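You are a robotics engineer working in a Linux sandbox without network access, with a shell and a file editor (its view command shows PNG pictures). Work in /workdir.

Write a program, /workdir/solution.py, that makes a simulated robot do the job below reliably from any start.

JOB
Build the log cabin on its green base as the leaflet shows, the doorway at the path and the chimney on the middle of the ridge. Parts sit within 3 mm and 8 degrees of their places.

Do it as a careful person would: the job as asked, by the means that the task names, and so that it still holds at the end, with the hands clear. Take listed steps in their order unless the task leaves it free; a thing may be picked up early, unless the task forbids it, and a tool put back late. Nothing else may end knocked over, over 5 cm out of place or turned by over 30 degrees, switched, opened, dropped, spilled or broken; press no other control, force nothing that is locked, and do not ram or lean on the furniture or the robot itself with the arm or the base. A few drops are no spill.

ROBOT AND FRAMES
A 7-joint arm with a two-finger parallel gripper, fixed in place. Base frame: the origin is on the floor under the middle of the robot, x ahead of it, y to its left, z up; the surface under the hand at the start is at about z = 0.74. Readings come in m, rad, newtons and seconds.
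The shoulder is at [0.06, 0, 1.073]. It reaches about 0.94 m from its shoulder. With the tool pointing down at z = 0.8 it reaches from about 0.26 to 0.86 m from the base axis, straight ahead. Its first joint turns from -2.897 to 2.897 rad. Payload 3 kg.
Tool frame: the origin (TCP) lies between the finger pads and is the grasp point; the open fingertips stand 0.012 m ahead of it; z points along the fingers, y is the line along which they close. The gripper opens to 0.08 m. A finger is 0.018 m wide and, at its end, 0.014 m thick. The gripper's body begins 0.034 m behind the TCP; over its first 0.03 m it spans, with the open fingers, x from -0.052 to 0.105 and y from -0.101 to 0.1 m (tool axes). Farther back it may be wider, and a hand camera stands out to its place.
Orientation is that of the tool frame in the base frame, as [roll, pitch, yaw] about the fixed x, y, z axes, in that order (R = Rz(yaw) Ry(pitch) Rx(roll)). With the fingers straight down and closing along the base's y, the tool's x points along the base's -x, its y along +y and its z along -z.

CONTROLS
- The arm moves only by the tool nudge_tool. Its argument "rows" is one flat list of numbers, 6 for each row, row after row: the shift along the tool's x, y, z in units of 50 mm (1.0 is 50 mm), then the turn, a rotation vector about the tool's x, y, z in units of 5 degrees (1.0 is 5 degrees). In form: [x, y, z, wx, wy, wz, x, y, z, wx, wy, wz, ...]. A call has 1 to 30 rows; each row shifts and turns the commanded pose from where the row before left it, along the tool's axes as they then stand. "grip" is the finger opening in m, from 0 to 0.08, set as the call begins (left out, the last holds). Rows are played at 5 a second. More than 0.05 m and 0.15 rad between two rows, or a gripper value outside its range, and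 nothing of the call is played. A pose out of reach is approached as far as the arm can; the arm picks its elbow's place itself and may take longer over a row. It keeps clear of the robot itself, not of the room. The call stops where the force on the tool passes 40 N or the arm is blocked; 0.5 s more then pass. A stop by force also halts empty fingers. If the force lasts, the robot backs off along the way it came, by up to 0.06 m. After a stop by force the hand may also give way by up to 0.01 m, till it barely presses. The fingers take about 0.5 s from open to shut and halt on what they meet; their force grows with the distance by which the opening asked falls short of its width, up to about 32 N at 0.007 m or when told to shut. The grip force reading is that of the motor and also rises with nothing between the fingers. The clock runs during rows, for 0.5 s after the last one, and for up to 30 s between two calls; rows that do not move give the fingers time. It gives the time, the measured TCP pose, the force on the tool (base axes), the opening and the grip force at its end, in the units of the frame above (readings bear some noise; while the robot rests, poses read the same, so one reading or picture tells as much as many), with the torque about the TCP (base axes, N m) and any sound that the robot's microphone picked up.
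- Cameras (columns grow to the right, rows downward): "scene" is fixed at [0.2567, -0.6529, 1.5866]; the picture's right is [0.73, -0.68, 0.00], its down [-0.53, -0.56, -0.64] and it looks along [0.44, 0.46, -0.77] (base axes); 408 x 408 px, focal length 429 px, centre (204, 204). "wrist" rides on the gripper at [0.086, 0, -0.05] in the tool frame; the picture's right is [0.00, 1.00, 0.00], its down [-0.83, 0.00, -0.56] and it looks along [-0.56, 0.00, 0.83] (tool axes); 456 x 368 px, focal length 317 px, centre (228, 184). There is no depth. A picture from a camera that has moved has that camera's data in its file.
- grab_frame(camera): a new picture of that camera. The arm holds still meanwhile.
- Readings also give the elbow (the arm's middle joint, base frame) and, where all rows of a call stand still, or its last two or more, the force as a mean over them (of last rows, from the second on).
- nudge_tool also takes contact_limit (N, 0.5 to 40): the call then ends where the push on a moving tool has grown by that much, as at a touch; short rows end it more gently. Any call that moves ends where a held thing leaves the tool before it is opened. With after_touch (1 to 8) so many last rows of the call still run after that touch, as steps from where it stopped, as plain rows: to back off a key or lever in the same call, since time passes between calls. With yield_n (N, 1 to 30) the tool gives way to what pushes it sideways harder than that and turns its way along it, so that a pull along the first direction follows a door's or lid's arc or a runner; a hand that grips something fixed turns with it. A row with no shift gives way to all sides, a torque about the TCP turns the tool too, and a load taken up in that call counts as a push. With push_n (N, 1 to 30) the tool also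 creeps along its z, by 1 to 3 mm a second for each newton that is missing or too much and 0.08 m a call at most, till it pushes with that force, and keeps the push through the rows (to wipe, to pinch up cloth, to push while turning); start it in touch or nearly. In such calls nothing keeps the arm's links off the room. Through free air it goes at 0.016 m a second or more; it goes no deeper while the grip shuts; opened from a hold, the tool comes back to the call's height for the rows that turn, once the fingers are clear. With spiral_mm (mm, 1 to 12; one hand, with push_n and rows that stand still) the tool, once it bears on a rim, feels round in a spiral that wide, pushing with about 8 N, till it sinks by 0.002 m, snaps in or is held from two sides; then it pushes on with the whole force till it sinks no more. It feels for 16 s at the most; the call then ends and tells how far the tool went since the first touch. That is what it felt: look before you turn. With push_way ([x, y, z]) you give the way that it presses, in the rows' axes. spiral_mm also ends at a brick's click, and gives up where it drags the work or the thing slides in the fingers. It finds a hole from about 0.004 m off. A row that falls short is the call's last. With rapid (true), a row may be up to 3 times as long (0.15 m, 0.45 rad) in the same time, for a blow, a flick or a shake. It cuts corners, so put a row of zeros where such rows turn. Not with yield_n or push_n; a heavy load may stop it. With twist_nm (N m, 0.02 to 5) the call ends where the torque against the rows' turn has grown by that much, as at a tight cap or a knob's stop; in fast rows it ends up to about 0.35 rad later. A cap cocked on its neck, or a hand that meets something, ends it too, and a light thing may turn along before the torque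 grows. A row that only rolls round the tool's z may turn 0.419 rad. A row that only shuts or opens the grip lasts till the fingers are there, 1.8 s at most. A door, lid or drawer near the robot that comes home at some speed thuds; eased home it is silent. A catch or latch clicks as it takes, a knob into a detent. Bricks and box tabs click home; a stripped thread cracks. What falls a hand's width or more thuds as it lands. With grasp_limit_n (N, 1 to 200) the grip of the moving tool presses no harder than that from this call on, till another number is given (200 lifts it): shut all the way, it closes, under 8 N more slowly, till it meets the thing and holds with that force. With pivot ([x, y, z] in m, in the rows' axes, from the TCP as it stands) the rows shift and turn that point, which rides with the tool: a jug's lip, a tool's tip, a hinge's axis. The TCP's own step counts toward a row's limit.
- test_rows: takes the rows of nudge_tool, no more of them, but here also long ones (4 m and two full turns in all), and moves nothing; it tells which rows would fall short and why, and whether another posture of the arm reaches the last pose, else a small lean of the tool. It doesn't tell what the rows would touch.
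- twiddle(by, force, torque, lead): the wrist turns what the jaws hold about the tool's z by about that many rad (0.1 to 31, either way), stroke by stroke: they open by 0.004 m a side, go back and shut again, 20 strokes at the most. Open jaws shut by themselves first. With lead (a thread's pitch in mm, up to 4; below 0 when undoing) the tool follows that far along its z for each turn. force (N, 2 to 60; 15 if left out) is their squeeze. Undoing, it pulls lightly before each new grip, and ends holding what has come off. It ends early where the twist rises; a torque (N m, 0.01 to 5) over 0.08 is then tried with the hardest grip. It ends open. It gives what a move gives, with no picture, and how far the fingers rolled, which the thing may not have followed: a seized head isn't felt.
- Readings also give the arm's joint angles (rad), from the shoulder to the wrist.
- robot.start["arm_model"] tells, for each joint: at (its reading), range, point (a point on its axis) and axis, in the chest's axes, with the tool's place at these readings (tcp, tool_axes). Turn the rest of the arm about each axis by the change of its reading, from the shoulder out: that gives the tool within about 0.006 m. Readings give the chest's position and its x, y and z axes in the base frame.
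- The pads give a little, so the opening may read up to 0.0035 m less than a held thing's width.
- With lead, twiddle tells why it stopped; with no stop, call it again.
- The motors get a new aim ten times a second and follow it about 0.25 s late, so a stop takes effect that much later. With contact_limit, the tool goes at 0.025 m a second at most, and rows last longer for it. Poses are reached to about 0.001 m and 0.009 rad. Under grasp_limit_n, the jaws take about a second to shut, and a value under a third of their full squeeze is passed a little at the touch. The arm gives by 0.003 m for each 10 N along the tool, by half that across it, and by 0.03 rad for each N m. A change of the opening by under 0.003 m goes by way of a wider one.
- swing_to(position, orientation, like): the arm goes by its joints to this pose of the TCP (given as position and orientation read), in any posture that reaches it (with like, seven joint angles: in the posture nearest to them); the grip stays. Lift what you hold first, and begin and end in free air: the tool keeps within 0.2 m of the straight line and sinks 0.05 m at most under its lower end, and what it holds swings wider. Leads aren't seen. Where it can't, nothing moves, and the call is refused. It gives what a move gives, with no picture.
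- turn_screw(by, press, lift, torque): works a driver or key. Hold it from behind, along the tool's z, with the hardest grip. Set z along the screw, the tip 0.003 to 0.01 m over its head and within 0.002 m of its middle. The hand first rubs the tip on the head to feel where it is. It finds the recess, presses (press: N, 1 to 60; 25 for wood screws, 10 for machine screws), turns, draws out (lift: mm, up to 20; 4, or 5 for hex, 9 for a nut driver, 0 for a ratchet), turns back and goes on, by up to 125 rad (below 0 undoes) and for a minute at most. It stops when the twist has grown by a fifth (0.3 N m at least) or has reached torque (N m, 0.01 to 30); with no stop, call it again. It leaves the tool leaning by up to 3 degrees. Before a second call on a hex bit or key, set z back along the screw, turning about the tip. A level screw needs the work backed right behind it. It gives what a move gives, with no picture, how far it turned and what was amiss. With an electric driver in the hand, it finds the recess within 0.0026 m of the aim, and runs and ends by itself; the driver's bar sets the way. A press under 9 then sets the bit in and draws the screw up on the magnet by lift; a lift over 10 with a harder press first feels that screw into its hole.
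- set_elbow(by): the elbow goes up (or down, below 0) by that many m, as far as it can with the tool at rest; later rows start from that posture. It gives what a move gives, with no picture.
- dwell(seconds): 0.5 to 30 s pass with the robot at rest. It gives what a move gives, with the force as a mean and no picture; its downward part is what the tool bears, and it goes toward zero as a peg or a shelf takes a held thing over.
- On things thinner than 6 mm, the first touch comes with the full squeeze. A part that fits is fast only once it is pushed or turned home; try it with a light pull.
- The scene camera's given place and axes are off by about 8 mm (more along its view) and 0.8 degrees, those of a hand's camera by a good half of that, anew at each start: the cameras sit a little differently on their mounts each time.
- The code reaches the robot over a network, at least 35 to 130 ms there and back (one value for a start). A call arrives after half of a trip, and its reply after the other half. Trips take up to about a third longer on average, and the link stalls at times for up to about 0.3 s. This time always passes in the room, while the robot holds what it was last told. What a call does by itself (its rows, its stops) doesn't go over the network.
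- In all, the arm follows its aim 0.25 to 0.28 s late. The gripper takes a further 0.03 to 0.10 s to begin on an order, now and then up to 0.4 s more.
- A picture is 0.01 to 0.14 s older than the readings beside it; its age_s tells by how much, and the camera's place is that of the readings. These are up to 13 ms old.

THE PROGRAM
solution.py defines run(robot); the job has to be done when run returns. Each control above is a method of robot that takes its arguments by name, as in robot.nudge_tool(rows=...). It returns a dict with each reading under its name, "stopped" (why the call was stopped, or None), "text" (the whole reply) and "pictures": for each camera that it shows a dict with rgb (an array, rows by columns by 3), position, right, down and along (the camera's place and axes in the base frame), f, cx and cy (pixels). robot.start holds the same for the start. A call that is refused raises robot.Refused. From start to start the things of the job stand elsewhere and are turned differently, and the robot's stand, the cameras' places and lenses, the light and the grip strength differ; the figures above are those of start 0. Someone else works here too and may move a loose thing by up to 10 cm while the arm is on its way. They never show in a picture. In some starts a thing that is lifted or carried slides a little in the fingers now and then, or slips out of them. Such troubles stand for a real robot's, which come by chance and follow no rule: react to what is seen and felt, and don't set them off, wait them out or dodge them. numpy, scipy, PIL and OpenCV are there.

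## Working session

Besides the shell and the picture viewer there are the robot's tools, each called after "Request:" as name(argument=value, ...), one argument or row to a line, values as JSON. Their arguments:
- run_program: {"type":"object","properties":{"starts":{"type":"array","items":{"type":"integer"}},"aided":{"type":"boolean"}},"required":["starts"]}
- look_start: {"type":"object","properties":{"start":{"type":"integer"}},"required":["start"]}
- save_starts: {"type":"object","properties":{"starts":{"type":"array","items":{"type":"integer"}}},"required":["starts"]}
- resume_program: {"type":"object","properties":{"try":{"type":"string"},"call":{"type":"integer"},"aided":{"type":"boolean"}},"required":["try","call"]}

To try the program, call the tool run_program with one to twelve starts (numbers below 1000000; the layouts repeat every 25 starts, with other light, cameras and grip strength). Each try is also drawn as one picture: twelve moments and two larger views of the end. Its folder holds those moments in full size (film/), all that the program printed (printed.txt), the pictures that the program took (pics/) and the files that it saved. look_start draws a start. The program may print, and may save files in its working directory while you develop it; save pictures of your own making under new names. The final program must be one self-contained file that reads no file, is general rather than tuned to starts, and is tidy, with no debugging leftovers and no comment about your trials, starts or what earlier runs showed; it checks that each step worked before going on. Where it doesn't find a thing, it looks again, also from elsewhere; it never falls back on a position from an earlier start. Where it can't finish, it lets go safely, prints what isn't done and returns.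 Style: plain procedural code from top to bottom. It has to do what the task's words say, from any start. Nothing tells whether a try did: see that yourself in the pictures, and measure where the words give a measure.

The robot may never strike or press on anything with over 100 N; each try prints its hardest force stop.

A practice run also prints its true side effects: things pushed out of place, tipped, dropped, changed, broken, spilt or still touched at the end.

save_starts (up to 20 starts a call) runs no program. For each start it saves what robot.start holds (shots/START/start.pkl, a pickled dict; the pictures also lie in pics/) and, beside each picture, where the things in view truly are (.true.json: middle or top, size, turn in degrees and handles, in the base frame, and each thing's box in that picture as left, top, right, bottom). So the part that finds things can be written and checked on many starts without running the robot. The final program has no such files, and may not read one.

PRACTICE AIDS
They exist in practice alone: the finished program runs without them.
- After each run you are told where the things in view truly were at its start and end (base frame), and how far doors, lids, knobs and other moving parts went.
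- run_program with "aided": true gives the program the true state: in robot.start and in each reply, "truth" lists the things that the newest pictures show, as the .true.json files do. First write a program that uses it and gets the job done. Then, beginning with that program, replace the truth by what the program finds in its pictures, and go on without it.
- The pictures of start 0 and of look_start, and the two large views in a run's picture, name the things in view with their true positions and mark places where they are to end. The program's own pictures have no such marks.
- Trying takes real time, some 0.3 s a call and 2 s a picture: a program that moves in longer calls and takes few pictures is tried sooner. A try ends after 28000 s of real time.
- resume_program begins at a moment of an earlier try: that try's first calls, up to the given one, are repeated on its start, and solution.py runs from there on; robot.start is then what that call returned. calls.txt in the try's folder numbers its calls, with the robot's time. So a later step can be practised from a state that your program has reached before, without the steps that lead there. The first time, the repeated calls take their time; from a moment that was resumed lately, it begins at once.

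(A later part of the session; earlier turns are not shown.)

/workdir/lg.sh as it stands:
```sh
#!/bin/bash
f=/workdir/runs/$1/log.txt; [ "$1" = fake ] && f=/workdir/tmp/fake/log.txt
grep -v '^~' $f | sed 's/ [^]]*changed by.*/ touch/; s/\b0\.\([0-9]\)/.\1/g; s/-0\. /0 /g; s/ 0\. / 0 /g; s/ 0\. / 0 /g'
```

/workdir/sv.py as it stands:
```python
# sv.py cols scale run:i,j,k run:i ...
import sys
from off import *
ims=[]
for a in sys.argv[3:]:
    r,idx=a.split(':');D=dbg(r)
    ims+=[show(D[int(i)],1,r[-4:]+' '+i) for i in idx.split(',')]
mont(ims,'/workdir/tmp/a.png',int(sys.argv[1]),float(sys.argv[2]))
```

Request:
run_program(
  starts=[0,1,3,4,6,7,8,9,10,12,13,15],
)

```text
start 0: the simulator could not run this start; take another

start 1: the program ran to its end; ended at 1524 s after 896 calls; force stops 0; side effects: none; picture: runs/017_start1/film.png
truly, at the start (base frame, m): cabin base middle [0.67, 0.015, 0.757], turned -90.0 degrees; side wall log middle [0.395, 0.274, 0.75], turned 83.0 degrees; side wall log middle [0.593, 0.328, 0.759], turned -89.0 degrees; side wall log middle [0.638, 0.328, 0.759], turned -89.0 degrees; side wall log middle [0.683, 0.329, 0.759], turned -89.0 degrees; side wall log middle [0.728, 0.329, 0.759], turned -89.0 degrees; side wall log middle [0.773, 0.33, 0.759], turned -89.0 degrees; door log middle [0.47, 0.124, 0.75], turned 148.0 degrees; end wall log middle [0.46, -0.095, 0.75], turned 69.0 degrees; door log middle [0.622, 0.161, 0.759], turned -31.0 degrees; end wall log middle [0.603, -0.179, 0.759], turned -90.0 degrees; door log middle [0.677, 0.159, 0.759], turned -70.0 degrees; end wall log middle [0.648, -0.179, 0.759], turned -90.0 degrees; door log middle [0.733, 0.159, 0.759], turned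 -165.0 degrees; end wall log middle [0.693, -0.179, 0.759], turned -90.0 degrees; cabin gable middle [0.412, -0.241, 0.762], turned 97.0 degrees
truly, at the end (base frame, m): cabin base middle [0.67, 0.015, 0.757], turned -90.0 degrees; side wall log middle [0.685, 0.056, 0.803], turned 180.0 degrees; side wall log middle [0.685, 0.055, 0.783], turned 180.0 degrees; side wall log middle [0.685, 0.055, 0.822], turned 180.0 degrees; door log middle [0.614, 0.055, 0.774], turned 90.0 degrees; end wall log middle [0.757, 0.016, 0.812], turned 90.0 degrees; door log middle [0.614, 0.056, 0.793], turned -90.0 degrees; end wall log middle [0.756, 0.015, 0.774], turned -90.0 degrees; end wall log middle [0.756, 0.015, 0.793], turned -90.0 degrees; end wall log middle [0.614, 0.015, 0.812], turned -90.0 degrees; cabin gable middle [0.757, 0.015, 0.843], turned 90.0 degrees; roof panel middle [0.685, 0.048, 0.853], turned 0.0 degrees; cabin gable middle [0.615, 0.015, 0.843], turned -90.0 degrees; roof panel middle [0.686, -0.018, 0.853], turned 0.0 degrees; chimney middle [0.685, 0.015, 0.884], turned 90.0 degrees; wall log board middle [0.661, 0.29, 0.744], turned -89.0 degrees
The cabin is built.

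start 3: the program ran to its end; ended at 1466 s after 769 calls; force stops 0; side effects: none; picture: runs/017_start3/film.png
truly, at the start (base frame, m): cabin base middle [0.688, -0.037, 0.757], turned -84.0 degrees; side wall log middle [0.488, 0.258, 0.756], turned 174.0 degrees; side wall log middle [0.6, 0.275, 0.759], turned -92.0 degrees; side wall log middle [0.645, 0.274, 0.759], turned -92.0 degrees; side wall log middle [0.69, 0.273, 0.759], turned -92.0 degrees; side wall log middle [0.735, 0.272, 0.759], turned -92.0 degrees; side wall log middle [0.78, 0.27, 0.759], turned -92.0 degrees; door log middle [0.48, 0.146, 0.75], turned 78.0 degrees; end wall log middle [0.558, -0.229, 0.759], turned -90.0 degrees; door log middle [0.603, 0.119, 0.759], turned -141.0 degrees; end wall log middle [0.602, -0.25, 0.759], turned 96.0 degrees; door log middle [0.695, 0.129, 0.759], turned -92.0 degrees; end wall log middle [0.648, -0.229, 0.759], turned -90.0 degrees; door log middle [0.757, 0.127, 0.759], turned -92.0 degrees; end wall log middle [0.693, -0.229, 0.759], turned -90.0 degrees; cabin gable middle [0.466, -0.186, 0.762], turned -68.0 degrees
truly, at the end (base frame, m): cabin base middle [0.64, -0.051, 0.757], turned -84.0 degrees; side wall log middle [0.652, -0.009, 0.803], turned -174.0 degrees; side wall log middle [0.652, -0.009, 0.783], turned -174.0 degrees; side wall log middle [0.651, -0.009, 0.822], turned -174.0 degrees; door log middle [0.581, -0.017, 0.793], turned 96.0 degrees; end wall log middle [0.726, -0.042, 0.793], turned -84.0 degrees; end wall log middle [0.726, -0.042, 0.774], turned 96.0 degrees; door log middle [0.581, -0.017, 0.774], turned -84.0 degrees; end wall log middle [0.726, -0.042, 0.812], turned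 -84.0 degrees; end wall log middle [0.585, -0.056, 0.812], turned -84.0 degrees; cabin gable middle [0.726, -0.042, 0.843], turned 96.0 degrees; roof panel middle [0.659, -0.082, 0.853], turned -174.0 degrees; cabin gable middle [0.585, -0.055, 0.843], turned -84.0 degrees; roof panel middle [0.652, -0.015, 0.853], turned 6.0 degrees; chimney middle [0.655, -0.05, 0.884], turned -84.0 degrees; wall log board middle [0.667, 0.235, 0.744], turned -92.0 degrees
The cabin is built.

start 4: the program ran to its end; ended at 944 s after 554 calls; force stops 0; side effects: none; picture: runs/017_start4/film.png
truly, at the start (base frame, m): cabin base middle [0.62, -0.085, 0.757], turned -90.0 degrees; side wall log middle [0.437, 0.223, 0.755], turned -160.0 degrees; side wall log middle [0.553, 0.213, 0.759], turned -90.0 degrees; side wall log middle [0.598, 0.213, 0.759], turned -90.0 degrees; side wall log middle [0.643, 0.213, 0.759], turned -90.0 degrees; side wall log middle [0.688, 0.213, 0.759], turned -90.0 degrees; side wall log middle [0.733, 0.213, 0.759], turned -90.0 degrees; door log middle [0.473, 0.064, 0.755], turned -12.0 degrees; end wall log middle [0.49, -0.237, 0.759], turned 123.0 degrees; door log middle [0.605, 0.037, 0.759], turned -3.0 degrees; end wall log middle [0.552, -0.279, 0.759], turned -90.0 degrees; door log middle [0.704, 0.089, 0.759], turned 124.0 degrees; end wall log middle [0.599, -0.295, 0.759], turned 80.0 degrees; door log middle [0.772, 0.093, 0.75], turned 88.0 degrees; end wall log middle [0.642, -0.279, 0.759], turned -90.0 degrees; cabin gable middle [0.687, -0.279, 0.77], turned -90.0 degrees
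truly, at the end (base frame, m): cabin base middle [0.62, -0.085, 0.757], turned -90.0 degrees; side wall log middle [0.635, -0.045, 0.822], turned -180.0 degrees; side wall log middle [0.635, -0.045, 0.803], turned -180.0 degrees; side wall log middle [0.635, -0.045, 0.783], turned -180.0 degrees; side wall log middle [0.635, -0.125, 0.783], turned -180.0 degrees; side wall log middle [0.636, -0.125, 0.803], turned -180.0 degrees; door log middle [0.564, -0.045, 0.793], turned -90.0 degrees; end wall log middle [0.706, -0.085, 0.774], turned -90.0 degrees; door log middle [0.564, -0.045, 0.774], turned -90.0 degrees; end wall log middle [0.707, -0.085, 0.793], turned -90.0 degrees; door log middle [0.564, -0.125, 0.793], turned 90.0 degrees; end wall log middle [0.564, -0.085, 0.812], turned 90.0 degrees; door log middle [0.564, -0.125, 0.774], turned 90.0 degrees; end wall log middle [0.706, -0.085, 0.812], turned -90.0 degrees; cabin gable middle [0.706, -0.084, 0.843], turned -90.0 degrees; roof panel middle [0.636, -0.051, 0.853], turned 0.0 degrees
The cabin is built.

start 6: the simulator could not run this start; take another

start 7: the program ran to its end; ended at 1125 s after 639 calls; force stops 0; side effects: none; picture: runs/017_start7/film.png
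truly, at the start (base frame, m): cabin base middle [0.608, -0.089, 0.757], turned -86.0 degrees; side wall log middle [0.478, 0.237, 0.758], turned 118.0 degrees; side wall log middle [0.552, 0.218, 0.759], turned -91.0 degrees; side wall log middle [0.597, 0.217, 0.759], turned -91.0 degrees; side wall log middle [0.639, 0.248, 0.759], turned -97.0 degrees; side wall log middle [0.687, 0.216, 0.759], turned -91.0 degrees; side wall log middle [0.796, 0.258, 0.755], turned 45.0 degrees; door log middle [0.493, 0.102, 0.759], turned 31.0 degrees; end wall log middle [0.507, -0.279, 0.759], turned -90.0 degrees; door log middle [0.573, 0.058, 0.759], turned 144.0 degrees; end wall log middle [0.552, -0.279, 0.759], turned -90.0 degrees; door log middle [0.632, 0.086, 0.759], turned -101.0 degrees; end wall log middle [0.597, -0.279, 0.759], turned -90.0 degrees; door log middle [0.694, 0.058, 0.759], turned -91.0 degrees; end wall log middle [0.642, -0.279, 0.759], turned -90.0 degrees; cabin gable middle [0.416, -0.269, 0.762], turned 90.0 degrees
truly, at the end (base frame, m): cabin base middle [0.608, -0.089, 0.757], turned -86.0 degrees; side wall log middle [0.62, -0.048, 0.783], turned 4.0 degrees; side wall log middle [0.62, -0.048, 0.822], turned -176.0 degrees; side wall log middle [0.62, -0.048, 0.803], turned 4.0 degrees; door log middle [0.549, -0.053, 0.793], turned -86.0 degrees; end wall log middle [0.552, -0.092, 0.812], turned -86.0 degrees; end wall log middle [0.694, -0.084, 0.793], turned -86.0 degrees; end wall log middle [0.694, -0.083, 0.812], turned -86.0 degrees; door log middle [0.55, -0.053, 0.774], turned -86.0 degrees; end wall log middle [0.694, -0.083, 0.774], turned -86.0 degrees; cabin gable middle [0.693, -0.083, 0.843], turned 94.0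 degrees; roof panel middle [0.621, -0.054, 0.853], turned -176.0 degrees; cabin gable middle [0.551, -0.092, 0.843], turned -86.0 degrees; roof panel middle [0.626, -0.12, 0.853], turned -176.0 degrees; chimney middle [0.622, -0.087, 0.884], turned -86.0 degrees; wall log board middle [0.619, 0.179, 0.744], turned -91.0 degrees
The cabin is built.

start 8: the program ran to its end; ended at 1122 s after 588 calls; force stops 0; side effects: none; picture: runs/017_start8/film.png
truly, at the start (base frame, m): cabin base middle [0.624, -0.094, 0.757], turned -87.0 degrees; side wall log middle [0.453, 0.237, 0.754], turned -114.0 degrees; side wall log middle [0.553, 0.213, 0.759], turned -90.0 degrees; side wall log middle [0.598, 0.213, 0.759], turned -90.0 degrees; side wall log middle [0.648, 0.273, 0.759], turned -88.0 degrees; side wall log middle [0.688, 0.213, 0.759], turned -90.0 degrees; side wall log middle [0.733, 0.213, 0.759], turned -90.0 degrees; door log middle [0.475, 0.114, 0.75], turned -92.0 degrees; end wall log middle [0.475, -0.298, 0.757], turned -143.0 degrees; door log middle [0.58, 0.086, 0.759], turned 92.0 degrees; end wall log middle [0.553, -0.279, 0.759], turned -90.0 degrees; door log middle [0.627, 0.055, 0.759], turned -3.0 degrees; end wall log middle [0.598, -0.279, 0.759], turned -90.0 degrees; door log middle [0.757, 0.085, 0.755], turned 18.0 degrees; end wall log middle [0.643, -0.279, 0.759], turned -90.0 degrees; cabin gable middle [0.688, -0.279, 0.77], turned -90.0 degrees
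truly, at the end (base frame, m): cabin base middle [0.624, -0.094, 0.757], turned -87.0 degrees; side wall log middle [0.638, -0.054, 0.803], turned -177.0 degrees; side wall log middle [0.638, -0.053, 0.783], turned -177.0 degrees; side wall log middle [0.642, -0.133, 0.783], turned -177.0 degrees; side wall log middle [0.638, -0.053, 0.822], turned -177.0 degrees; side wall log middle [0.642, -0.133, 0.803], turned -178.0 degrees; door log middle [0.567, -0.056, 0.774], turned -87.0 degrees; end wall log middle [0.711, -0.09, 0.793], turned -87.0 degrees; door log middle [0.57, -0.137, 0.774], turned 93.0 degrees; end wall log middle [0.569, -0.096, 0.812], turned -87.0 degrees; door log middle [0.571, -0.136, 0.793], turned -88.0 degrees; end wall log middle [0.71, -0.09, 0.774], turned -87.0 degrees; door log middle [0.567, -0.057, 0.793], turned -87.0 degrees; end wall log middle [0.711, -0.09, 0.812], turned -87.0 degrees; cabin gable middle [0.711, -0.09, 0.843], turned -87.0 degrees; roof panel middle [0.638, -0.06, 0.853], turned 3.0 degrees
The cabin is built.

start 9: the simulator could not run this start; take another

start 10: the program ran to its end; ended at 1250 s after 640 calls; force stops 1, the hardest at 40 N; side effects: none; picture: runs/017_start10/film.png
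truly, at the start (base frame, m): cabin base middle [0.493, 0.52, 0.757], turned -40.0 degrees; side wall log middle [0.101, 0.573, 0.75], turned 18.0 degrees; side wall log middle [0.24, 0.683, 0.759], turned -45.0 degrees; side wall log middle [0.272, 0.715, 0.759], turned -45.0 degrees; side wall log middle [0.303, 0.746, 0.759], turned -45.0 degrees; side wall log middle [0.335, 0.778, 0.759], turned -45.0 degrees; side wall log middle [0.367, 0.81, 0.759], turned -45.0 degrees; door log middle [0.255, 0.5, 0.75], turned -19.0 degrees; end wall log middle [0.437, 0.26, 0.75], turned 112.0 degrees; end wall log middle [0.576, 0.357, 0.759], turned 143.0 degrees; door log middle [0.401, 0.641, 0.759], turned 31.0 degrees; end wall log middle [0.62, 0.367, 0.759], turned -45.0 degrees; door log middle [0.479, 0.707, 0.759], turned 172.0 degrees; end wall log middle [0.651, 0.399, 0.759], turned -45.0 degrees; cabin gable middle [0.683, 0.431, 0.77], turned -45.0 degrees; roof panel middle [0.744, 0.308, 0.76], turned 45.0 degrees
truly, at the end (base frame, m): cabin base middle [0.493, 0.52, 0.757], turned -40.0 degrees; side wall log middle [0.534, 0.505, 0.803], turned -130.0 degrees; side wall log middle [0.472, 0.557, 0.783], turned -130.0 degrees; side wall log middle [0.534, 0.505, 0.783], turned -130.0 degrees; side wall log middle [0.472, 0.556, 0.803], turned -130.0 degrees; side wall log middle [0.533, 0.505, 0.822], turned -130.0 degrees; side wall log middle [0.472, 0.556, 0.822], turned -130.0 degrees; door log middle [0.427, 0.502, 0.774], turned -40.0 degrees; end wall log middle [0.549, 0.585, 0.774], turned 140.0 degrees; door log middle [0.488, 0.451, 0.793], turned -40.0 degrees; end wall log middle [0.457, 0.476, 0.812], turned 140.0 degrees;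 door log middle [0.488, 0.451, 0.774], turned -40.0 degrees; end wall log middle [0.548, 0.585, 0.812], turned -40.0 degrees; door log middle [0.427, 0.502, 0.793], turned 140.0 degrees; end wall log middle [0.549, 0.585, 0.793], turned -40.0 degrees; cabin gable middle [0.548, 0.585, 0.843], turned -40.0 degrees
The cabin is built.

start 12: the program ran to its end; ended at 2132 s after 1092 calls; force stops 0; side effects: none; picture: runs/017_start12/film.png
truly, at the start (base frame, m): cabin base middle [0.615, 0.417, 0.757], turned -49.0 degrees; side wall log middle [0.257, 0.524, 0.756], turned -169.0 degrees; side wall log middle [0.349, 0.577, 0.759], turned -44.0 degrees; side wall log middle [0.38, 0.61, 0.759], turned -44.0 degrees; side wall log middle [0.411, 0.643, 0.759], turned -44.0 degrees; side wall log middle [0.442, 0.675, 0.759], turned -44.0 degrees; side wall log middle [0.46, 0.722, 0.759], turned -45.0 degrees; door log middle [0.355, 0.305, 0.75], turned 79.0 degrees; end wall log middle [0.597, 0.147, 0.75], turned -44.0 degrees; door log middle [0.479, 0.505, 0.759], turned -44.0 degrees; end wall log middle [0.694, 0.229, 0.759], turned -45.0 degrees; door log middle [0.546, 0.54, 0.759], turned 5.0 degrees; end wall log middle [0.726, 0.261, 0.759], turned -45.0 degrees; door log middle [0.564, 0.595, 0.759], turned -44.0 degrees; end wall log middle [0.758, 0.293, 0.759], turned -45.0 degrees; cabin gable middle [0.789, 0.325, 0.77], turned -45.0 degrees
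truly, at the end (base frame, m): cabin base middle [0.615, 0.417, 0.757], turned -49.0 degrees; side wall log middle [0.599, 0.457, 0.783], turned 41.0 degrees; side wall log middle [0.349, 0.578, 0.759], turned -44.0 degrees; side wall log middle [0.382, 0.611, 0.759], turned -44.0 degrees; side wall log middle [0.651, 0.397, 0.783], turned -139.0 degrees; side wall log middle [0.442, 0.675, 0.759], turned -44.0 degrees; side wall log middle [0.46, 0.722, 0.759], turned -45.0 degrees; door log middle [0.546, 0.41, 0.793], turned -48.0 degrees; end wall log middle [0.586, 0.116, 0.75], turned -43.0 degrees; door log middle [0.599, 0.35, 0.774], turned -49.0 degrees; end wall log middle [0.31, 0.405, 0.75], turned -45.0 degrees; door log middle [0.546, 0.41, 0.774], turned -49.0 degrees; end wall log middle [0.679, 0.473, 0.774], turned -49.0 degrees; door log middle [0.598, 0.35, 0.793], turned -48.0 degrees; end wall log middle [0.758, 0.293, 0.759], turned -45.0 degrees; cabin gable middle [0.789, 0.325, 0.77], turned -45.0 degrees
Not done: still to be placed: end log, side log, side log, end log, end log, side log, side log, gable, gable, roof panel, roof panel, chimney

start 13: the simulator could not run this start; take another

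start 15: the simulator could not run this start; take another
```

```bash
cd /workdir; ls runs | tail -15; for s in 1 3 4 7 8 10 12; do echo "== $s"; grep -c DROPPED runs/017_start$s/log.txt; ./lg.sh 017_start$s | grep -E 'END|DROPPED|WRONG|FOLLOW|blocked|found' | cut -c1-330; done
```

```text
015_start0
015_start7
016_start0
017_start0
017_start1
017_start10
017_start12
017_start13
017_start15
017_start3
017_start4
017_start6
017_start7
017_start8
017_start9
== 1
10
found 19 mount [-4.5 -3.1 4.8 .5 -.4 -.4] [685. 15.4 764.9]
   DROPPED 859.5 [458.7 -95.3 804.] .0
   blocked [49.6 3.8 -223.9 .1 .5 1.4] None
   blocked [-3.1 4.6 -238.8 .3 7.9 3.9] None
   blocked [23.3 8.9 -242.9 -.1 -1.7 10.5] None
END 1524.0 side .39 [1.5 -2.5 -.2] .2 | side .05 [.2 3.6 0.] 2.4 | gabl .64 [-.3 -1.1 -.2] .7 | gabl .55 [0. -.8 -.7] .7 | roof .72 [.2 0 -.1] .3 | roof .72 [1.3 0 0.] .8 | chim .75 [.1 -.2 -.1] .5
== 3
10
found 19 mount [.1 2.8 1.5 .6 -.1 -.2] [655.4 -49.2 764.4]
END 1465.7 side .30 [3.3 -2.3 -.1] .1 | side .36 [1.5 3. -.7] 1.0 | gabl .66 [.5 -.7 .5] .2 | gabl .59 [1. -.8 .1] .2 | roof .67 [.4 .3 .6] 1.0 | roof .70 [.9 1. -.1] 1.0 | chim .28 [.4 -.8 .1] 1.3
== 4
1
found 19 mount [2.6 -3.6 2. -.3 -.4 .1] [635.1 -85.4 764.5]
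   blocked [0. -1. -4.4 .1 -.1 0.] touch
END 943.6 side .49 [1.3 .3 -.2] .2 | side .48 [-1.5 -1.7 .4] 1.7 | gabl .73 [1.1 -.1 -.3] .2 | gabl .62 [.6 -.3 -.4] .3 | roof .72 [1.1 .7 .2] .4 | roof .73 [.6 .9 -.5] .4 | chim .82 [.4 .9 -.1] .6
== 7
5
found 19 mount [-5.1 -2. -3.1 -.3 0 .1] [622.8 -88.2 763.9]
   DROPPED 226.1 [507.5 76.6 828.2] .0001
   DROPPED 458.2 [522.3 39. 845.6] .0
   blocked [-.3 0 -4. .2 -.1 .2] touch
END 1125.1 side .42 [.1 -1.6 -.5] .1 | side .35 [-.9 -1.1 0.] 1.2 | gabl .70 [.8 .5 .2] .2 | gabl .49 [1.4 .5 .1] .3 | roof .72 [.1 .7 .5] .4 | roof .62 [.7 1.5 -.5] 1.0 | chim .63 [-.2 .9 -0.] .4
== 8
2
found 19 mount [.2 -4. 5. -.1 .2 0.] [639.4 -93.4 764.3]
   blocked [0 -.3 -4.6 -.3 -.1 .1] touch
END 1122.0 side .24 [-.4 -3.3 -0.] .1 | side .19 [.3 1.9 0.] 1.2 | gabl .51 [.3 -.4 .3] .4 | gabl .60 [.1 -.4 -.1] .3 | roof .67 [.1 -.2 .3] .2 | roof .70 [.5 .5 0.] .7 | chim .47 [.4 -.1 .2] .7
== 10
2
found 19 mount [-.4 -1.4 3.5 .3 0 .1] [502.4 530. 764.]
   blocked [-1.1 .4 -5.5 .1 -.4 .2] touch
   blocked [-1.2 1.3 -22.5 .4 0 .1] None
END 1249.2 side .22 [-1.1 -3.5 -.1] .4 | side .41 [.2 2.6 -1.1] .8 | gabl .64 [-.2 .3 0.] .5 | gabl .51 [.2 1. .1] .3 | roof .62 [.8 -.4 -.1] .6 | roof .72 [.4 .1 .4] .5 | chim .55 [-.2 .3 -.1] .6
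== 12
8
found 19 mount [6. .3 -.6 .5 0 .1] [626. 427. 764.5]
   DROPPED 229.9 [394.8 596.8 815.3] .0001
   blocked [1.1 -2.6 -20. 0 .1 0.] None
   blocked [-2.2 -7.4 -52.4 .5 0 .9] None
   blocked [0 3.3 -57.3 .9 .3 2.3] None
END 2131.4 door .32 [.7 .3 -.2] .4 | door .18 [-.4 .2 -.1] 1.0 | end .69 [.1 -.4 -.6] .2 | side .64 [-.7 .6 -.4] .3 | side .58 [-.7 .2 -.4] .4 | door .58 [.7 1.1 -.7] .5 | door .55 [.2 .6 -.7] .5
```

View /workdir/runs/017_start1/film.png

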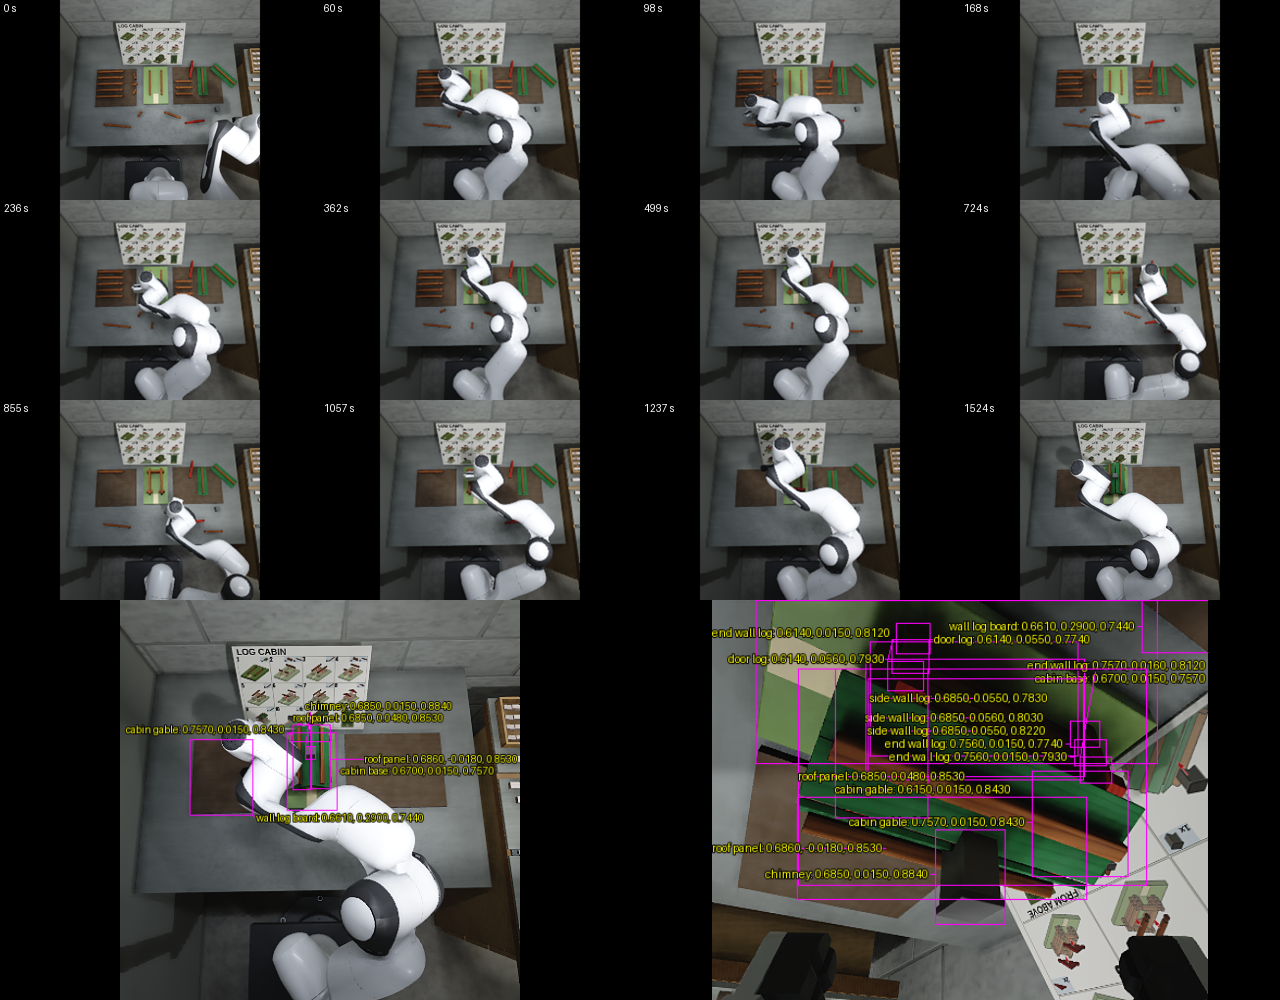

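```bash
cd /workdir; ls -la runs/017_start0 runs/017_start6 runs/017_start1 | head -40; du -sh runs; df -h . | tail -1; ./lg.sh 017_start12 | cut -c1-170 | sed -n 1,400p | grep -v -E 'seat|close|hold' | head -150
```

```text
runs/017_start0:
total 96
drwxr-xr-x  4 agent agent  4096 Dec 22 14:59 .
drwxr-xr-x 43 agent agent  4096 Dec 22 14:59 ..
drwxr-xr-x  2 agent agent  4096 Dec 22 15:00 .link
-rw-r--r--  1 agent agent    53 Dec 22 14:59 log.txt
drwxr-xr-x  2 agent agent  4096 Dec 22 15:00 pics
-rw-r--r--  1 agent agent     0 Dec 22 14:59 printed.txt
-rw-r--r--  1 agent agent 77049 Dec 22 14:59 solution.py

runs/017_start1:
total 120536
drwxr-xr-x  4 agent agent      4096 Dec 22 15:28 .
drwxr-xr-x 43 agent agent      4096 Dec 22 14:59 ..
-rw-r--r--  1 agent agent     20732 Jan  1  1970 calls.txt
-rw-r--r--  1 agent agent 122074423 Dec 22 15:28 dbg.pkl
drwxr-xr-x  2 agent agent      4096 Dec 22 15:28 film
-rw-r--r--  1 agent agent   1175285 Jan  1  1970 film.png
-rw-r--r--  1 agent agent     23964 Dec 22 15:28 log.txt
drwxr-xr-x  2 agent agent     20480 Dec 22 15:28 pics
-rw-r--r--  1 agent agent        20 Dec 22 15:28 printed.txt
-rw-r--r--  1 agent agent     77049 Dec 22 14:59 solution.py

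runs/017_start6:
total 96
drwxr-xr-x  4 agent agent  4096 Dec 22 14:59 .
drwxr-xr-x 43 agent agent  4096 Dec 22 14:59 ..
drwxr-xr-x  2 agent agent  4096 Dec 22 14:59 .link
-rw-r--r--  1 agent agent   520 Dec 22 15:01 log.txt
drwxr-xr-x  2 agent agent  4096 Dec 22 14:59 pics
-rw-r--r--  1 agent agent     0 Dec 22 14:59 printed.txt
-rw-r--r--  1 agent agent 77049 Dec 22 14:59 solution.py
1.6G	runs
/dev/vda        252G  3.1G   79G   4% /
cal [0. 0 0 0 0 0 .82 .86 .76 .76 .83 .78]
   chim .089 [711.5 -53.3 762.5] .8
   0 survey
found 19 mount [6. .3 -.6 .5 0 .1] [626. 427. 764.5]
0 door log t 56.0 from [479. 505.2 758.3] [0. .02 1.] grasp [0. 0 6.] [0. 0 -1.] 62 True
   4 check [-.5 .3 .1 -.2 .1 -.3] .7
1 door log t 98.1 from [546. 540.7 758.3] [0 0 1.] grasp [0. 0 6.] [0. 0 -1.] 62 True
   9 check [.3 -.2 -.6 .5 .2 .5] .65
2 end log t 146.0 from [725.6 260.8 759.7] [0 -.01 1.] grasp [0. 0 6.] [0. 0 -1.] 34 True
   13 check [.3 -.1 -.1 -.3 .2 -.5] .66
3 side log t 176.9 from [411.2 642.9 759.] [0. 0 1.] grasp [-20. 0 6.] [0. 0 -1.] 34 True
   17 check [.5 .5 -.2 .4 0 .1] .73
4 side log t 212.1 from [380.4 610.5 759.] [0 -.06 1.] grasp [-20. 0 6.] [0. 0 -1.] 34 True
   DROPPED 229.9 [394.8 596.8 815.3] .0001
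   20 check [.2 .3 -.1 .5 .1 .2] .77
   21 search
   22 search
   seen side log [381.9 610.8 758.9] .82
4 side log t 243.0 from [256.9 524.6 756.] [-.06 -.07 1.] grasp [-20. 0 6.] [0. 0 -1.] 34 True
   26 check [1.1 0 .1 .3 .2 .3] .63
5 door log t 285.8 from [354.6 305.3 749.9] [.01 0 1.] grasp [0. 0 6.] [0. 0 -1.] 62 True
5 door log t 299.1 from [564.1 594.7 759.1] [0 0 1.] grasp [0 -1. 5.9] [0. .17 -.98] 62 True
   32 check [-.8 -1. 0 .4 .4 1.3] .64
6 door log t 332.6 from [353.3 305.4 749.6] [0 -1. -0.] grasp [0 -7.8 7.8] [0. .71 -.71] 62 False
6 door log t 341.4 from [354.6 305.1 750.] [0. 0 1.] grasp [0. 0 6.] [0. 0 -1.] 62 True
6 door log t 352.1 from [352.3 305.5 749.2] [0 -1. -0.] grasp [0 -7.8 7.8] [0. .71 -.71] 62 False
6 door log t 357.8 from [354.4 305.2 750.3] [0. .01 1.] grasp [0. 0 6.] [0. 0 -1.] 62 True
6 door log t 369.3 from [352.3 305.4 748.8] [0 -1. -0.] grasp [0 -8.4 7.1] [0. .77 -.64] 62 False
6 door log t 374.8 from [354.7 305.1 750.6] [0. 0 1.] grasp [0. 0 6.] [0. 0 -1.] 62 True
   aside .0416
   46 check [1.7 0 4. -.1 -.6 1.7] .58
   47 check [-.7 -1.1 0 -.4 .3 1.2] .59
   48 search
   49 search
6 door log t 448.3 from [364.9 347. 749.1] [0. 0 1.] grasp [0. 0 6.] [0. 0 -1.] 62 True
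   aside .0411
   55 check [-.7 -1. -.6 -.4 .2 1.5] .64
   56 search
   57 search
6 door log t 500.8 from [365.1 348.3 750.] [0. 0 1.] grasp [0. 0 6.] [0. 0 -1.] 62 True
   60 search
   61 search
6 door log t 524.9 from [366. 347.2 750.8] [.01 0 1.] grasp [0. 0 6.] [0. 0 -1.] 62 True
   64 search
   65 search
6 door log t 549.1 from [365.5 347.4 750.5] [.01 0 1.] grasp [0. 0 6.] [0. 0 -1.] 62 True
   68 search
   69 search
6 door log t 572.7 from [366. 347.5 750.8] [.01 .01 1.] grasp [0. 0 6.] [0. 0 -1.] 62 True
   72 search
   73 search
6 door log t 597.6 from [365.8 347.2 750.8] [.01 .01 1.] grasp [0. 0 6.] [0. 0 -1.] 62 True
   76 search
   77 search
6 door log t 621.6 from [365.8 347.4 750.8] [.01 .01 1.] grasp [0. 0 6.] [0. 0 -1.] 62 True
   80 search
   81 search
6 door log t 645.7 from [366. 347.2 750.9] [.01 .01 1.] grasp [0. 0 6.] [0. 0 -1.] 62 True
   aside .0414
   87 check [-.8 -.8 -.7 -.3 .2 1.5] .64
   88 search
   89 search
6 door log t 703.1 from [364. 348.4 750.7] [0 0 1.] grasp [0. 0 6.] [0. 0 -1.] 62 True
   blocked [1.1 -2.6 -20. 0 .1 0.] None
   91 search
   92 search
6 door log t 724.6 from [364.4 347.6 750.7] [0 -.01 1.] grasp [0. 0 6.] [0. 0 -1.] 62 True
   95 search
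   96 search
6 door log t 748.1 from [364.6 347.5 750.1] [0 0 1.] grasp [0. 0 6.] [0. 0 -1.] 62 True
   99 search
   100 search
6 door log t 772.5 from [363.8 347.8 751.] [0 0 1.] grasp [0. 0 6.] [0. 0 -1.] 62 True
   103 search
   104 search
6 door log t 797.1 from [363.5 347.9 751.2] [0 0 1.] grasp [0. 0 6.] [0. 0 -1.] 62 True
   107 search
   108 search
6 door log t 821.7 from [363. 348. 751.5] [0 .01 1.] grasp [0. 0 6.] [0. 0 -1.] 62 True
   111 search
   112 search
6 door log t 845.2 from [363.1 347.9 751.6] [-.01 .01 1.] grasp [0. 0 6.] [0. 0 -1.] 62 True
   115 search
   116 search
6 door log t 869.5 from [363.3 347.9 751.3] [0 0 1.] grasp [0. 0 6.] [0. 0 -1.] 62 True
   119 search
   120 search
6 door log t 895.3 from [363.4 348.2 751.3] [-.01 .01 1.] grasp [0. 0 6.] [0. 0 -1.] 62 True
   123 search
   124 search
6 door log t 919.8 from [363.6 347.8 751.1] [0 0 1.] grasp [0. 0 6.] [0. 0 -1.] 62 True
   127 search
   128 search
6 door log t 944.0 from [363.5 347.8 751.] [0 .01 1.] grasp [0. 0 6.] [0. 0 -1.] 62 True
   131 search
   132 search
6 door log t 968.4 from [363.6 347.7 750.8] [0 0 1.] grasp [0. 0 6.] [0. 0 -1.] 62 True
   135 search
   136 search
6 door log t 993.8 from [364.1 347.7 750.4] [0 0 1.] grasp [0. 0 6.] [0. 0 -1.] 62 True
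   139 search
   140 search
6 door log t 1019.4 from [363.7 347.8 751.] [0 0 1.] grasp [0. 0 6.] [0. 0 -1.] 62 True
   143 search
   144 search
6 door log t 1046.1 from [363.6 348. 751.2] [0 0 1.] grasp [0. 0 6.] [0. 0 -1.] 62 True
   147 search
   148 search
6 door log t 1072.3 from [363.9 347.5 750.9] [0. 0 1.] grasp [0. 0 6.] [0. 0 -1.] 62 True
   blocked [-2.2 -7.4 -52.4 .5 0 .9] None
   149 search
   150 search
6 door log t 1089.9 from [363.9 347.5 750.9] [0 0 1.] grasp [0 -1. 5.9] [0. .17 -.98] 62 True
   153 search
   154 search
6 door log t 1113.6 from [365. 347.6 751.1] [-.01 0 1.] grasp [0 -1. 5.9] [0. .17 -.98] 62 True
   157 search
   158 search
6 door log t 1137.4 from [365.2 347.4 750.9] [0 0 1.] grasp [0 -1. 5.9] [0. .17 -.98] 62 True
   161 search
   162 search
6 door log t 1160.7 from [364.8 347.4 750.7] [0 0 1.] grasp [0 -1. 5.9] [0. .17 -.98] 62 True
   165 search
   166 search
6 door log t 1184.3 from [364.9 347.5 750.9] [0 0 1.] grasp [0 -1. 5.9] [0. .17 -.98] 62 True
   169 search
   170 search
6 door log t 1207.5 from [364.8 347.5 750.9] [0 0 1.] grasp [0 -1. 5.9] [0. .17 -.98] 62 True
   173 search
   174 search
6 door log t 1230.7 from [365. 347.6 751.1] [0. .01 1.] grasp [0 -1. 5.9] [0. .17 -.98] 62 True
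   177 search
   178 search
6 door log t 1254.1 from [365.1 347.6 751.] [0. .01 1.] grasp [0 -1. 5.9] [0. .17 -.98] 62 True
   181 search
   182 search
6 door log t 1277.9 from [365.1 347.3 750.8] [0 .01 1.] grasp [0 -1. 5.9] [0. .17 -.98] 62 True
   185 search
   186 search
6 door log t 1301.9 from [364.7 347.4 750.6] [0 0 1.] grasp [0 -1. 5.9] [0. .17 -.98] 62 True
   189 search
   190 search
6 door log t 1325.0 from [365.2 347.7 750.7] [0 0 1.] grasp [0 -1. 5.9] [0. .17 -.98] 62 True
   193 search
   194 search
6 door log t 1349.5 from [364.9 347.5 750.8] [0 0 1.] grasp [0 -1. 5.9] [0. .17 -.98] 62 True
   197 search
   198 search
6 door log t 1373.5 from [364.5 347.6 750.5] [0 0 1.] grasp [0 -1. 5.9] [0. .17 -.98] 62 True
   201 search
```

```bash
cd /workdir; free -m; dmesg 2>/dev/null | tail -5; cat /sys/fs/cgroup/memory.max /sys/fs/cgroup/memory.events 2>/dev/null; for s in 0 6 9 13 15; do echo == $s; cat runs/017_start$s/log.txt | tail -3; ls runs/017_start$s/pics | wc -l; done; python3 sv.py 3 0.9 017_start12:33,34,35,40,41,42,43,46,58,59,60,62 && echo ok
```

```text
               total        used        free      shared  buff/cache   available
Mem:            3984         350        3294          13         570        3634
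Swap:              0           0           0
== 0
cal [0. 0. 0. 0. 0. 0. 0.84 0.85 0.8 0.84 0.84 0.81]
36
== 6
~   seen side log [624.7 294.5 758.1] 0.8
~   seen side log [715. 313.2 757.9] 0.86
~   seen end log [692.6 -229. 758.] 0.83
36
== 9
cal [0. 0. 0. 0. 0. 0. 0.83 0.85 0.76 0.81 0.84 0.8]
36
== 13
cal [0. 0. 0.02 0.19 0.18 0.33 0.84 0.85 0.17 0.03 0.18 0.02]
cal [0. 0. 0. 0.01 0. 0. 0.84 0.89 0.8 0.82 0.83 0.84]
48
== 15
~   seen side log [796.7 302.6 756.6] 0.86
~   seen side log [552.9 262.6 759.4] 0.85
~   seen side log [464.5 243.2 750.7] 0.88
36
ok
```

View /workdir/tmp/a.png

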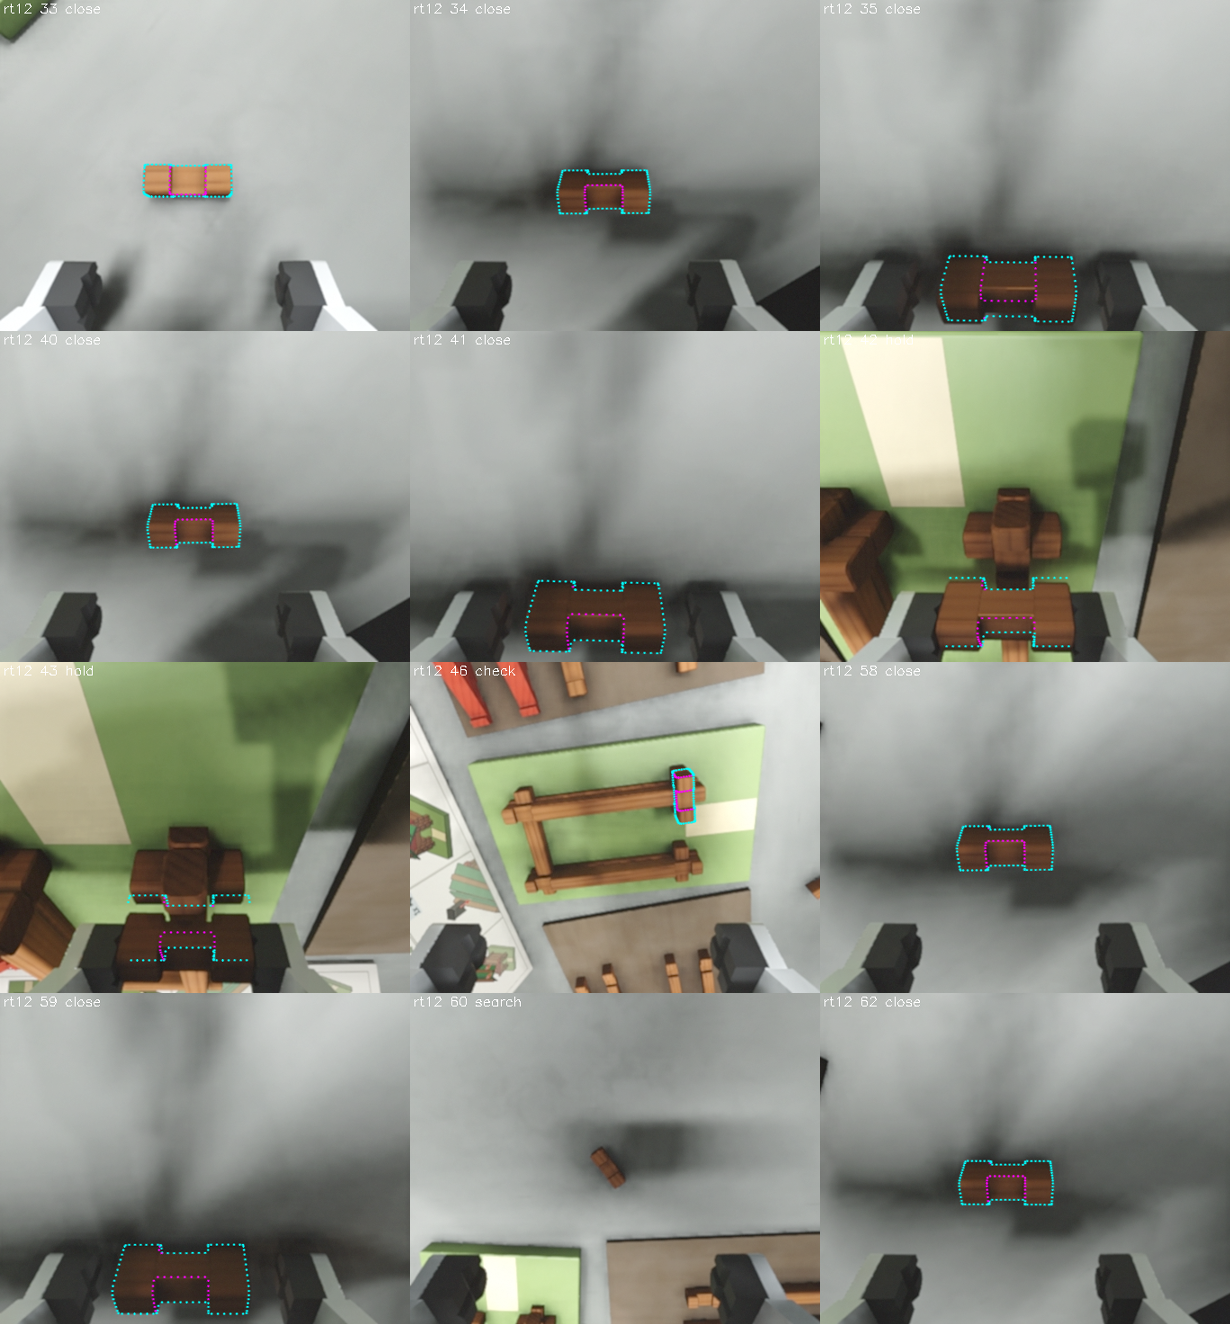

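```bash
cd /workdir; ./lg.sh 017_start12 | cut -c1-170 | sed -n '/t 285.8/,/t 549.1/p'; ./lg.sh 017_start12 | cut -c1-170 | tail -42
```

```text
5 door log t 285.8 from [354.6 305.3 749.9] [.01 0 1.] grasp [0. 0 6.] [0. 0 -1.] 62 True
   27 close [-.2 -.3 .5 .3 -.1 -.6] .71
   28 close [.1 1.6 -.9 89.4 .6 -.6] .4
5 door log t 299.1 from [564.1 594.7 759.1] [0 0 1.] grasp [0 -1. 5.9] [0. .17 -.98] 62 True
   29 close [.2 .9 -.3 .7 -.6 -1.2] .82
   30 close [-.3 -.7 .4 -.3 1.1 2.] .61
   31 hold [-.3 .1 .8 .3 0 -0.] .37
   seat [-.68 -.32 .16 .01 -.02 -.3] [-.6, -.2, .3] .0414 es on the row's line, as far along as the tool got
   32 check [-.8 -1. 0 .4 .4 1.3] .64
6 door log t 332.6 from [353.3 305.4 749.6] [0 -1. -0.] grasp [0 -7.8 7.8] [0. .71 -.71] 62 False
   33 close [0. -.4 -1.3 90.4 -.1 -.7] .75
6 door log t 341.4 from [354.6 305.1 750.] [0. 0 1.] grasp [0. 0 6.] [0. 0 -1.] 62 True
   34 close [-.2 -.3 .5 .2 -.2 .1] .81
   35 close [.1 2.6 -1.4 89.5 .6 -.4] .36
6 door log t 352.1 from [352.3 305.5 749.2] [0 -1. -0.] grasp [0 -7.8 7.8] [0. .71 -.71] 62 False
   36 close [.2 -1.2 -2.1 90.4 -.1 -.3] .82
6 door log t 357.8 from [354.4 305.2 750.3] [0. .01 1.] grasp [0. 0 6.] [0. 0 -1.] 62 True
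   37 close [-.1 -.5 .1 .1 -.3 .2] .81
   38 close [-.1 2.6 -1.7 89.4 .3 -.7] .4
6 door log t 369.3 from [352.3 305.4 748.8] [0 -1. -0.] grasp [0 -8.4 7.1] [0. .77 -.64] 62 False
   39 close [.2 -1.8 -2.4 90.3 -.4 -0.] .88
6 door log t 374.8 from [354.7 305.1 750.6] [0. 0 1.] grasp [0. 0 6.] [0. 0 -1.] 62 True
   40 close [0 -.3 -.2 .2 -.2 .6] .72
   41 close [-.1 .7 -.1 .6 .2 -1.6] .46
   42 hold [-.3 -.9 -1. -15.5 0 0.] .46
   seat [.3 .3 2.4 -.2 .1 .1] [-1.3, .3, .2] .0416 es on the row's line, as far along as the tool got
   43 hold [-.1 .6 -5.3 -.3 0 0.] .29
   aside .0416
   44 hold [-.3 1.9 .7 14.9 0 -.1] .33
   45 hold [.1 1.6 -.5 15.2 0 -.1] .41
   seat [-1.2 -.1 -.9 .1 -.2 .3] [.2, .1, .6] .0415 es on the row's line, as far along as the tool got
   46 check [1.7 0 4. -.1 -.6 1.7] .58
   47 check [-.7 -1.1 0 -.4 .3 1.2] .59
   48 search
   49 search
6 door log t 448.3 from [364.9 347. 749.1] [0. 0 1.] grasp [0. 0 6.] [0. 0 -1.] 62 True
   50 close [.4 -.8 1.7 .3 -.4 -.6] .76
   51 close [.1 1.5 -1.1 .9 1.1 2.2] .37
   52 hold [0. .1 .6 0 0 -0.] .33
   aside .0411
   53 hold [-.1 .3 .2 -.2 0 -0.] .41
   54 hold [.7 .1 -.7 .1 0 -0.] .4
   seat [.21 -.08 -.03 -.25 -.08 -.01] [-.7, -.3, .9] .0411 es on the row's line, as far along as the tool got
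   55 check [-.7 -1. -.6 -.4 .2 1.5] .64
   56 search
   57 search
6 door log t 500.8 from [365.1 348.3 750.] [0. 0 1.] grasp [0. 0 6.] [0. 0 -1.] 62 True
   58 close [-.9 -1.1 .9 .4 -.3 0.] .72
   59 close [.5 1.5 -1. .4 .4 .3] .3
   60 search
   61 search
6 door log t 524.9 from [366. 347.2 750.8] [.01 0 1.] grasp [0. 0 6.] [0. 0 -1.] 62 True
   62 close [.1 .5 -.3 -.1 0 -.3] .77
   63 close [.6 .8 -.6 .4 .5 .9] .32
   64 search
   65 search
6 door log t 549.1 from [365.5 347.4 750.5] [.01 0 1.] grasp [0. 0 6.] [0. 0 -1.] 62 True
   285 check [-1.5 -1.3 -1.5 -.5 .2 .9] .72
   286 check [-1.4 -1.2 -1.7 -.7 .3 .9] .71
   287 check [-.8 -.9 -.3 -.7 .5 1.3] .65
   288 search
   289 search
6 door log t 1932.5 from [364.9 347.6 751.4] [0. 0 1.] grasp [0. 0 6.] [0. 0 -1.] 62 True
   290 close [.1 0 -.7 .4 .1 .1] .64
   291 close [.1 1.6 -.7 -.2 -.1 2.5] .37
   292 hold [-.4 .3 -2.3 0 0 -0.] .38
   seat [.87 .08 .57 -.4 -.02 .46] [1.1, -.3, .7] .0414 es on the row's line, as far along as the tool got
   293 check [.1 -.4 -.1 -.2 0 .8] .62
7 end log t 1971.8 from [694. 229.2 759.2] [0. -.03 1.] grasp [0. 0 6.] [0. 0 -1.] 34 True
   294 close [.3 -.1 -.2 1. .2 -.1] .8
   295 close [-.5 0 .3 .3 .5 -.2] .74
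   aside .014
   296 hold [.5 -.2 0 0 .3 0.] .74
   297 hold [-.8 -.5 .1 0 -.2 .1] .43
   seat [.18 .34 .58 .21 .4 .07] [-.5, -.5, -.2] .014 es on the row's line, as far along as the tool got
   298 check [-.2 -1. -.4 -.4 -.2 -.5] .48
   299 search
   300 search
7 end log t 2016.7 from [597.1 147.6 751.] [.01 0 1.] grasp [0. 0 6.] [0. 0 -1.] 34 True
   301 close [.2 -.1 -1.2 .4 .6 .1] .73
   302 close [-.2 -.1 .4 0 .5 -.3] .51
   aside .0137
   303 hold [.2 0 .2 0 .2 -.1] .63
   304 hold [.1 -.3 1. 0 -.3 .1] .57
   seat [.4 1.6 1.1 -.1 .2 .1] [.6, 1.3, .7] .0137 es on the row's line, as far along as the tool got
   305 check [-.2 -.8 -.5 -.5 0 0.] .56
   306 check [3.4 -.1 3.7 -.3 -.4 .5] .52
   307 check [.2 -.9 .4 -.6 -.7 -0.] .55
   308 search
   309 search
7 end log t 2074.2 from [309.2 405.7 750.6] [-.01 0 1.] grasp [0. 0 6.] [0. 0 -1.] 34 True
   310 close [.5 .5 -.1 0 .2 -.2] .61
   311 close [.1 -.4 -.1 -.1 .1 -0.] .38
   aside .0137
   312 hold [-.5 0 -1.3 0 .2 0.] .75
   313 hold [.1 -.1 .1 0 .1 -0.] .58
   seat [-.69 .1 .58 -.09 .04 .22] [.2, -.5, 1.1] .0137 es on the row's line, as far along as the tool got
   314 check [.3 -.3 -.3 -.1 -.2 1.6] .59
END 2131.4 door .32 [.7 .3 -.2] .4 | door .18 [-.4 .2 -.1] 1.0 | end .69 [.1 -.4 -.6] .2 | side .64 [-.7 .6 -.4] .3 | side .58 [-.7 .2 -.4] .4 | door .58 [.7 1.1 -.7] .5 
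```

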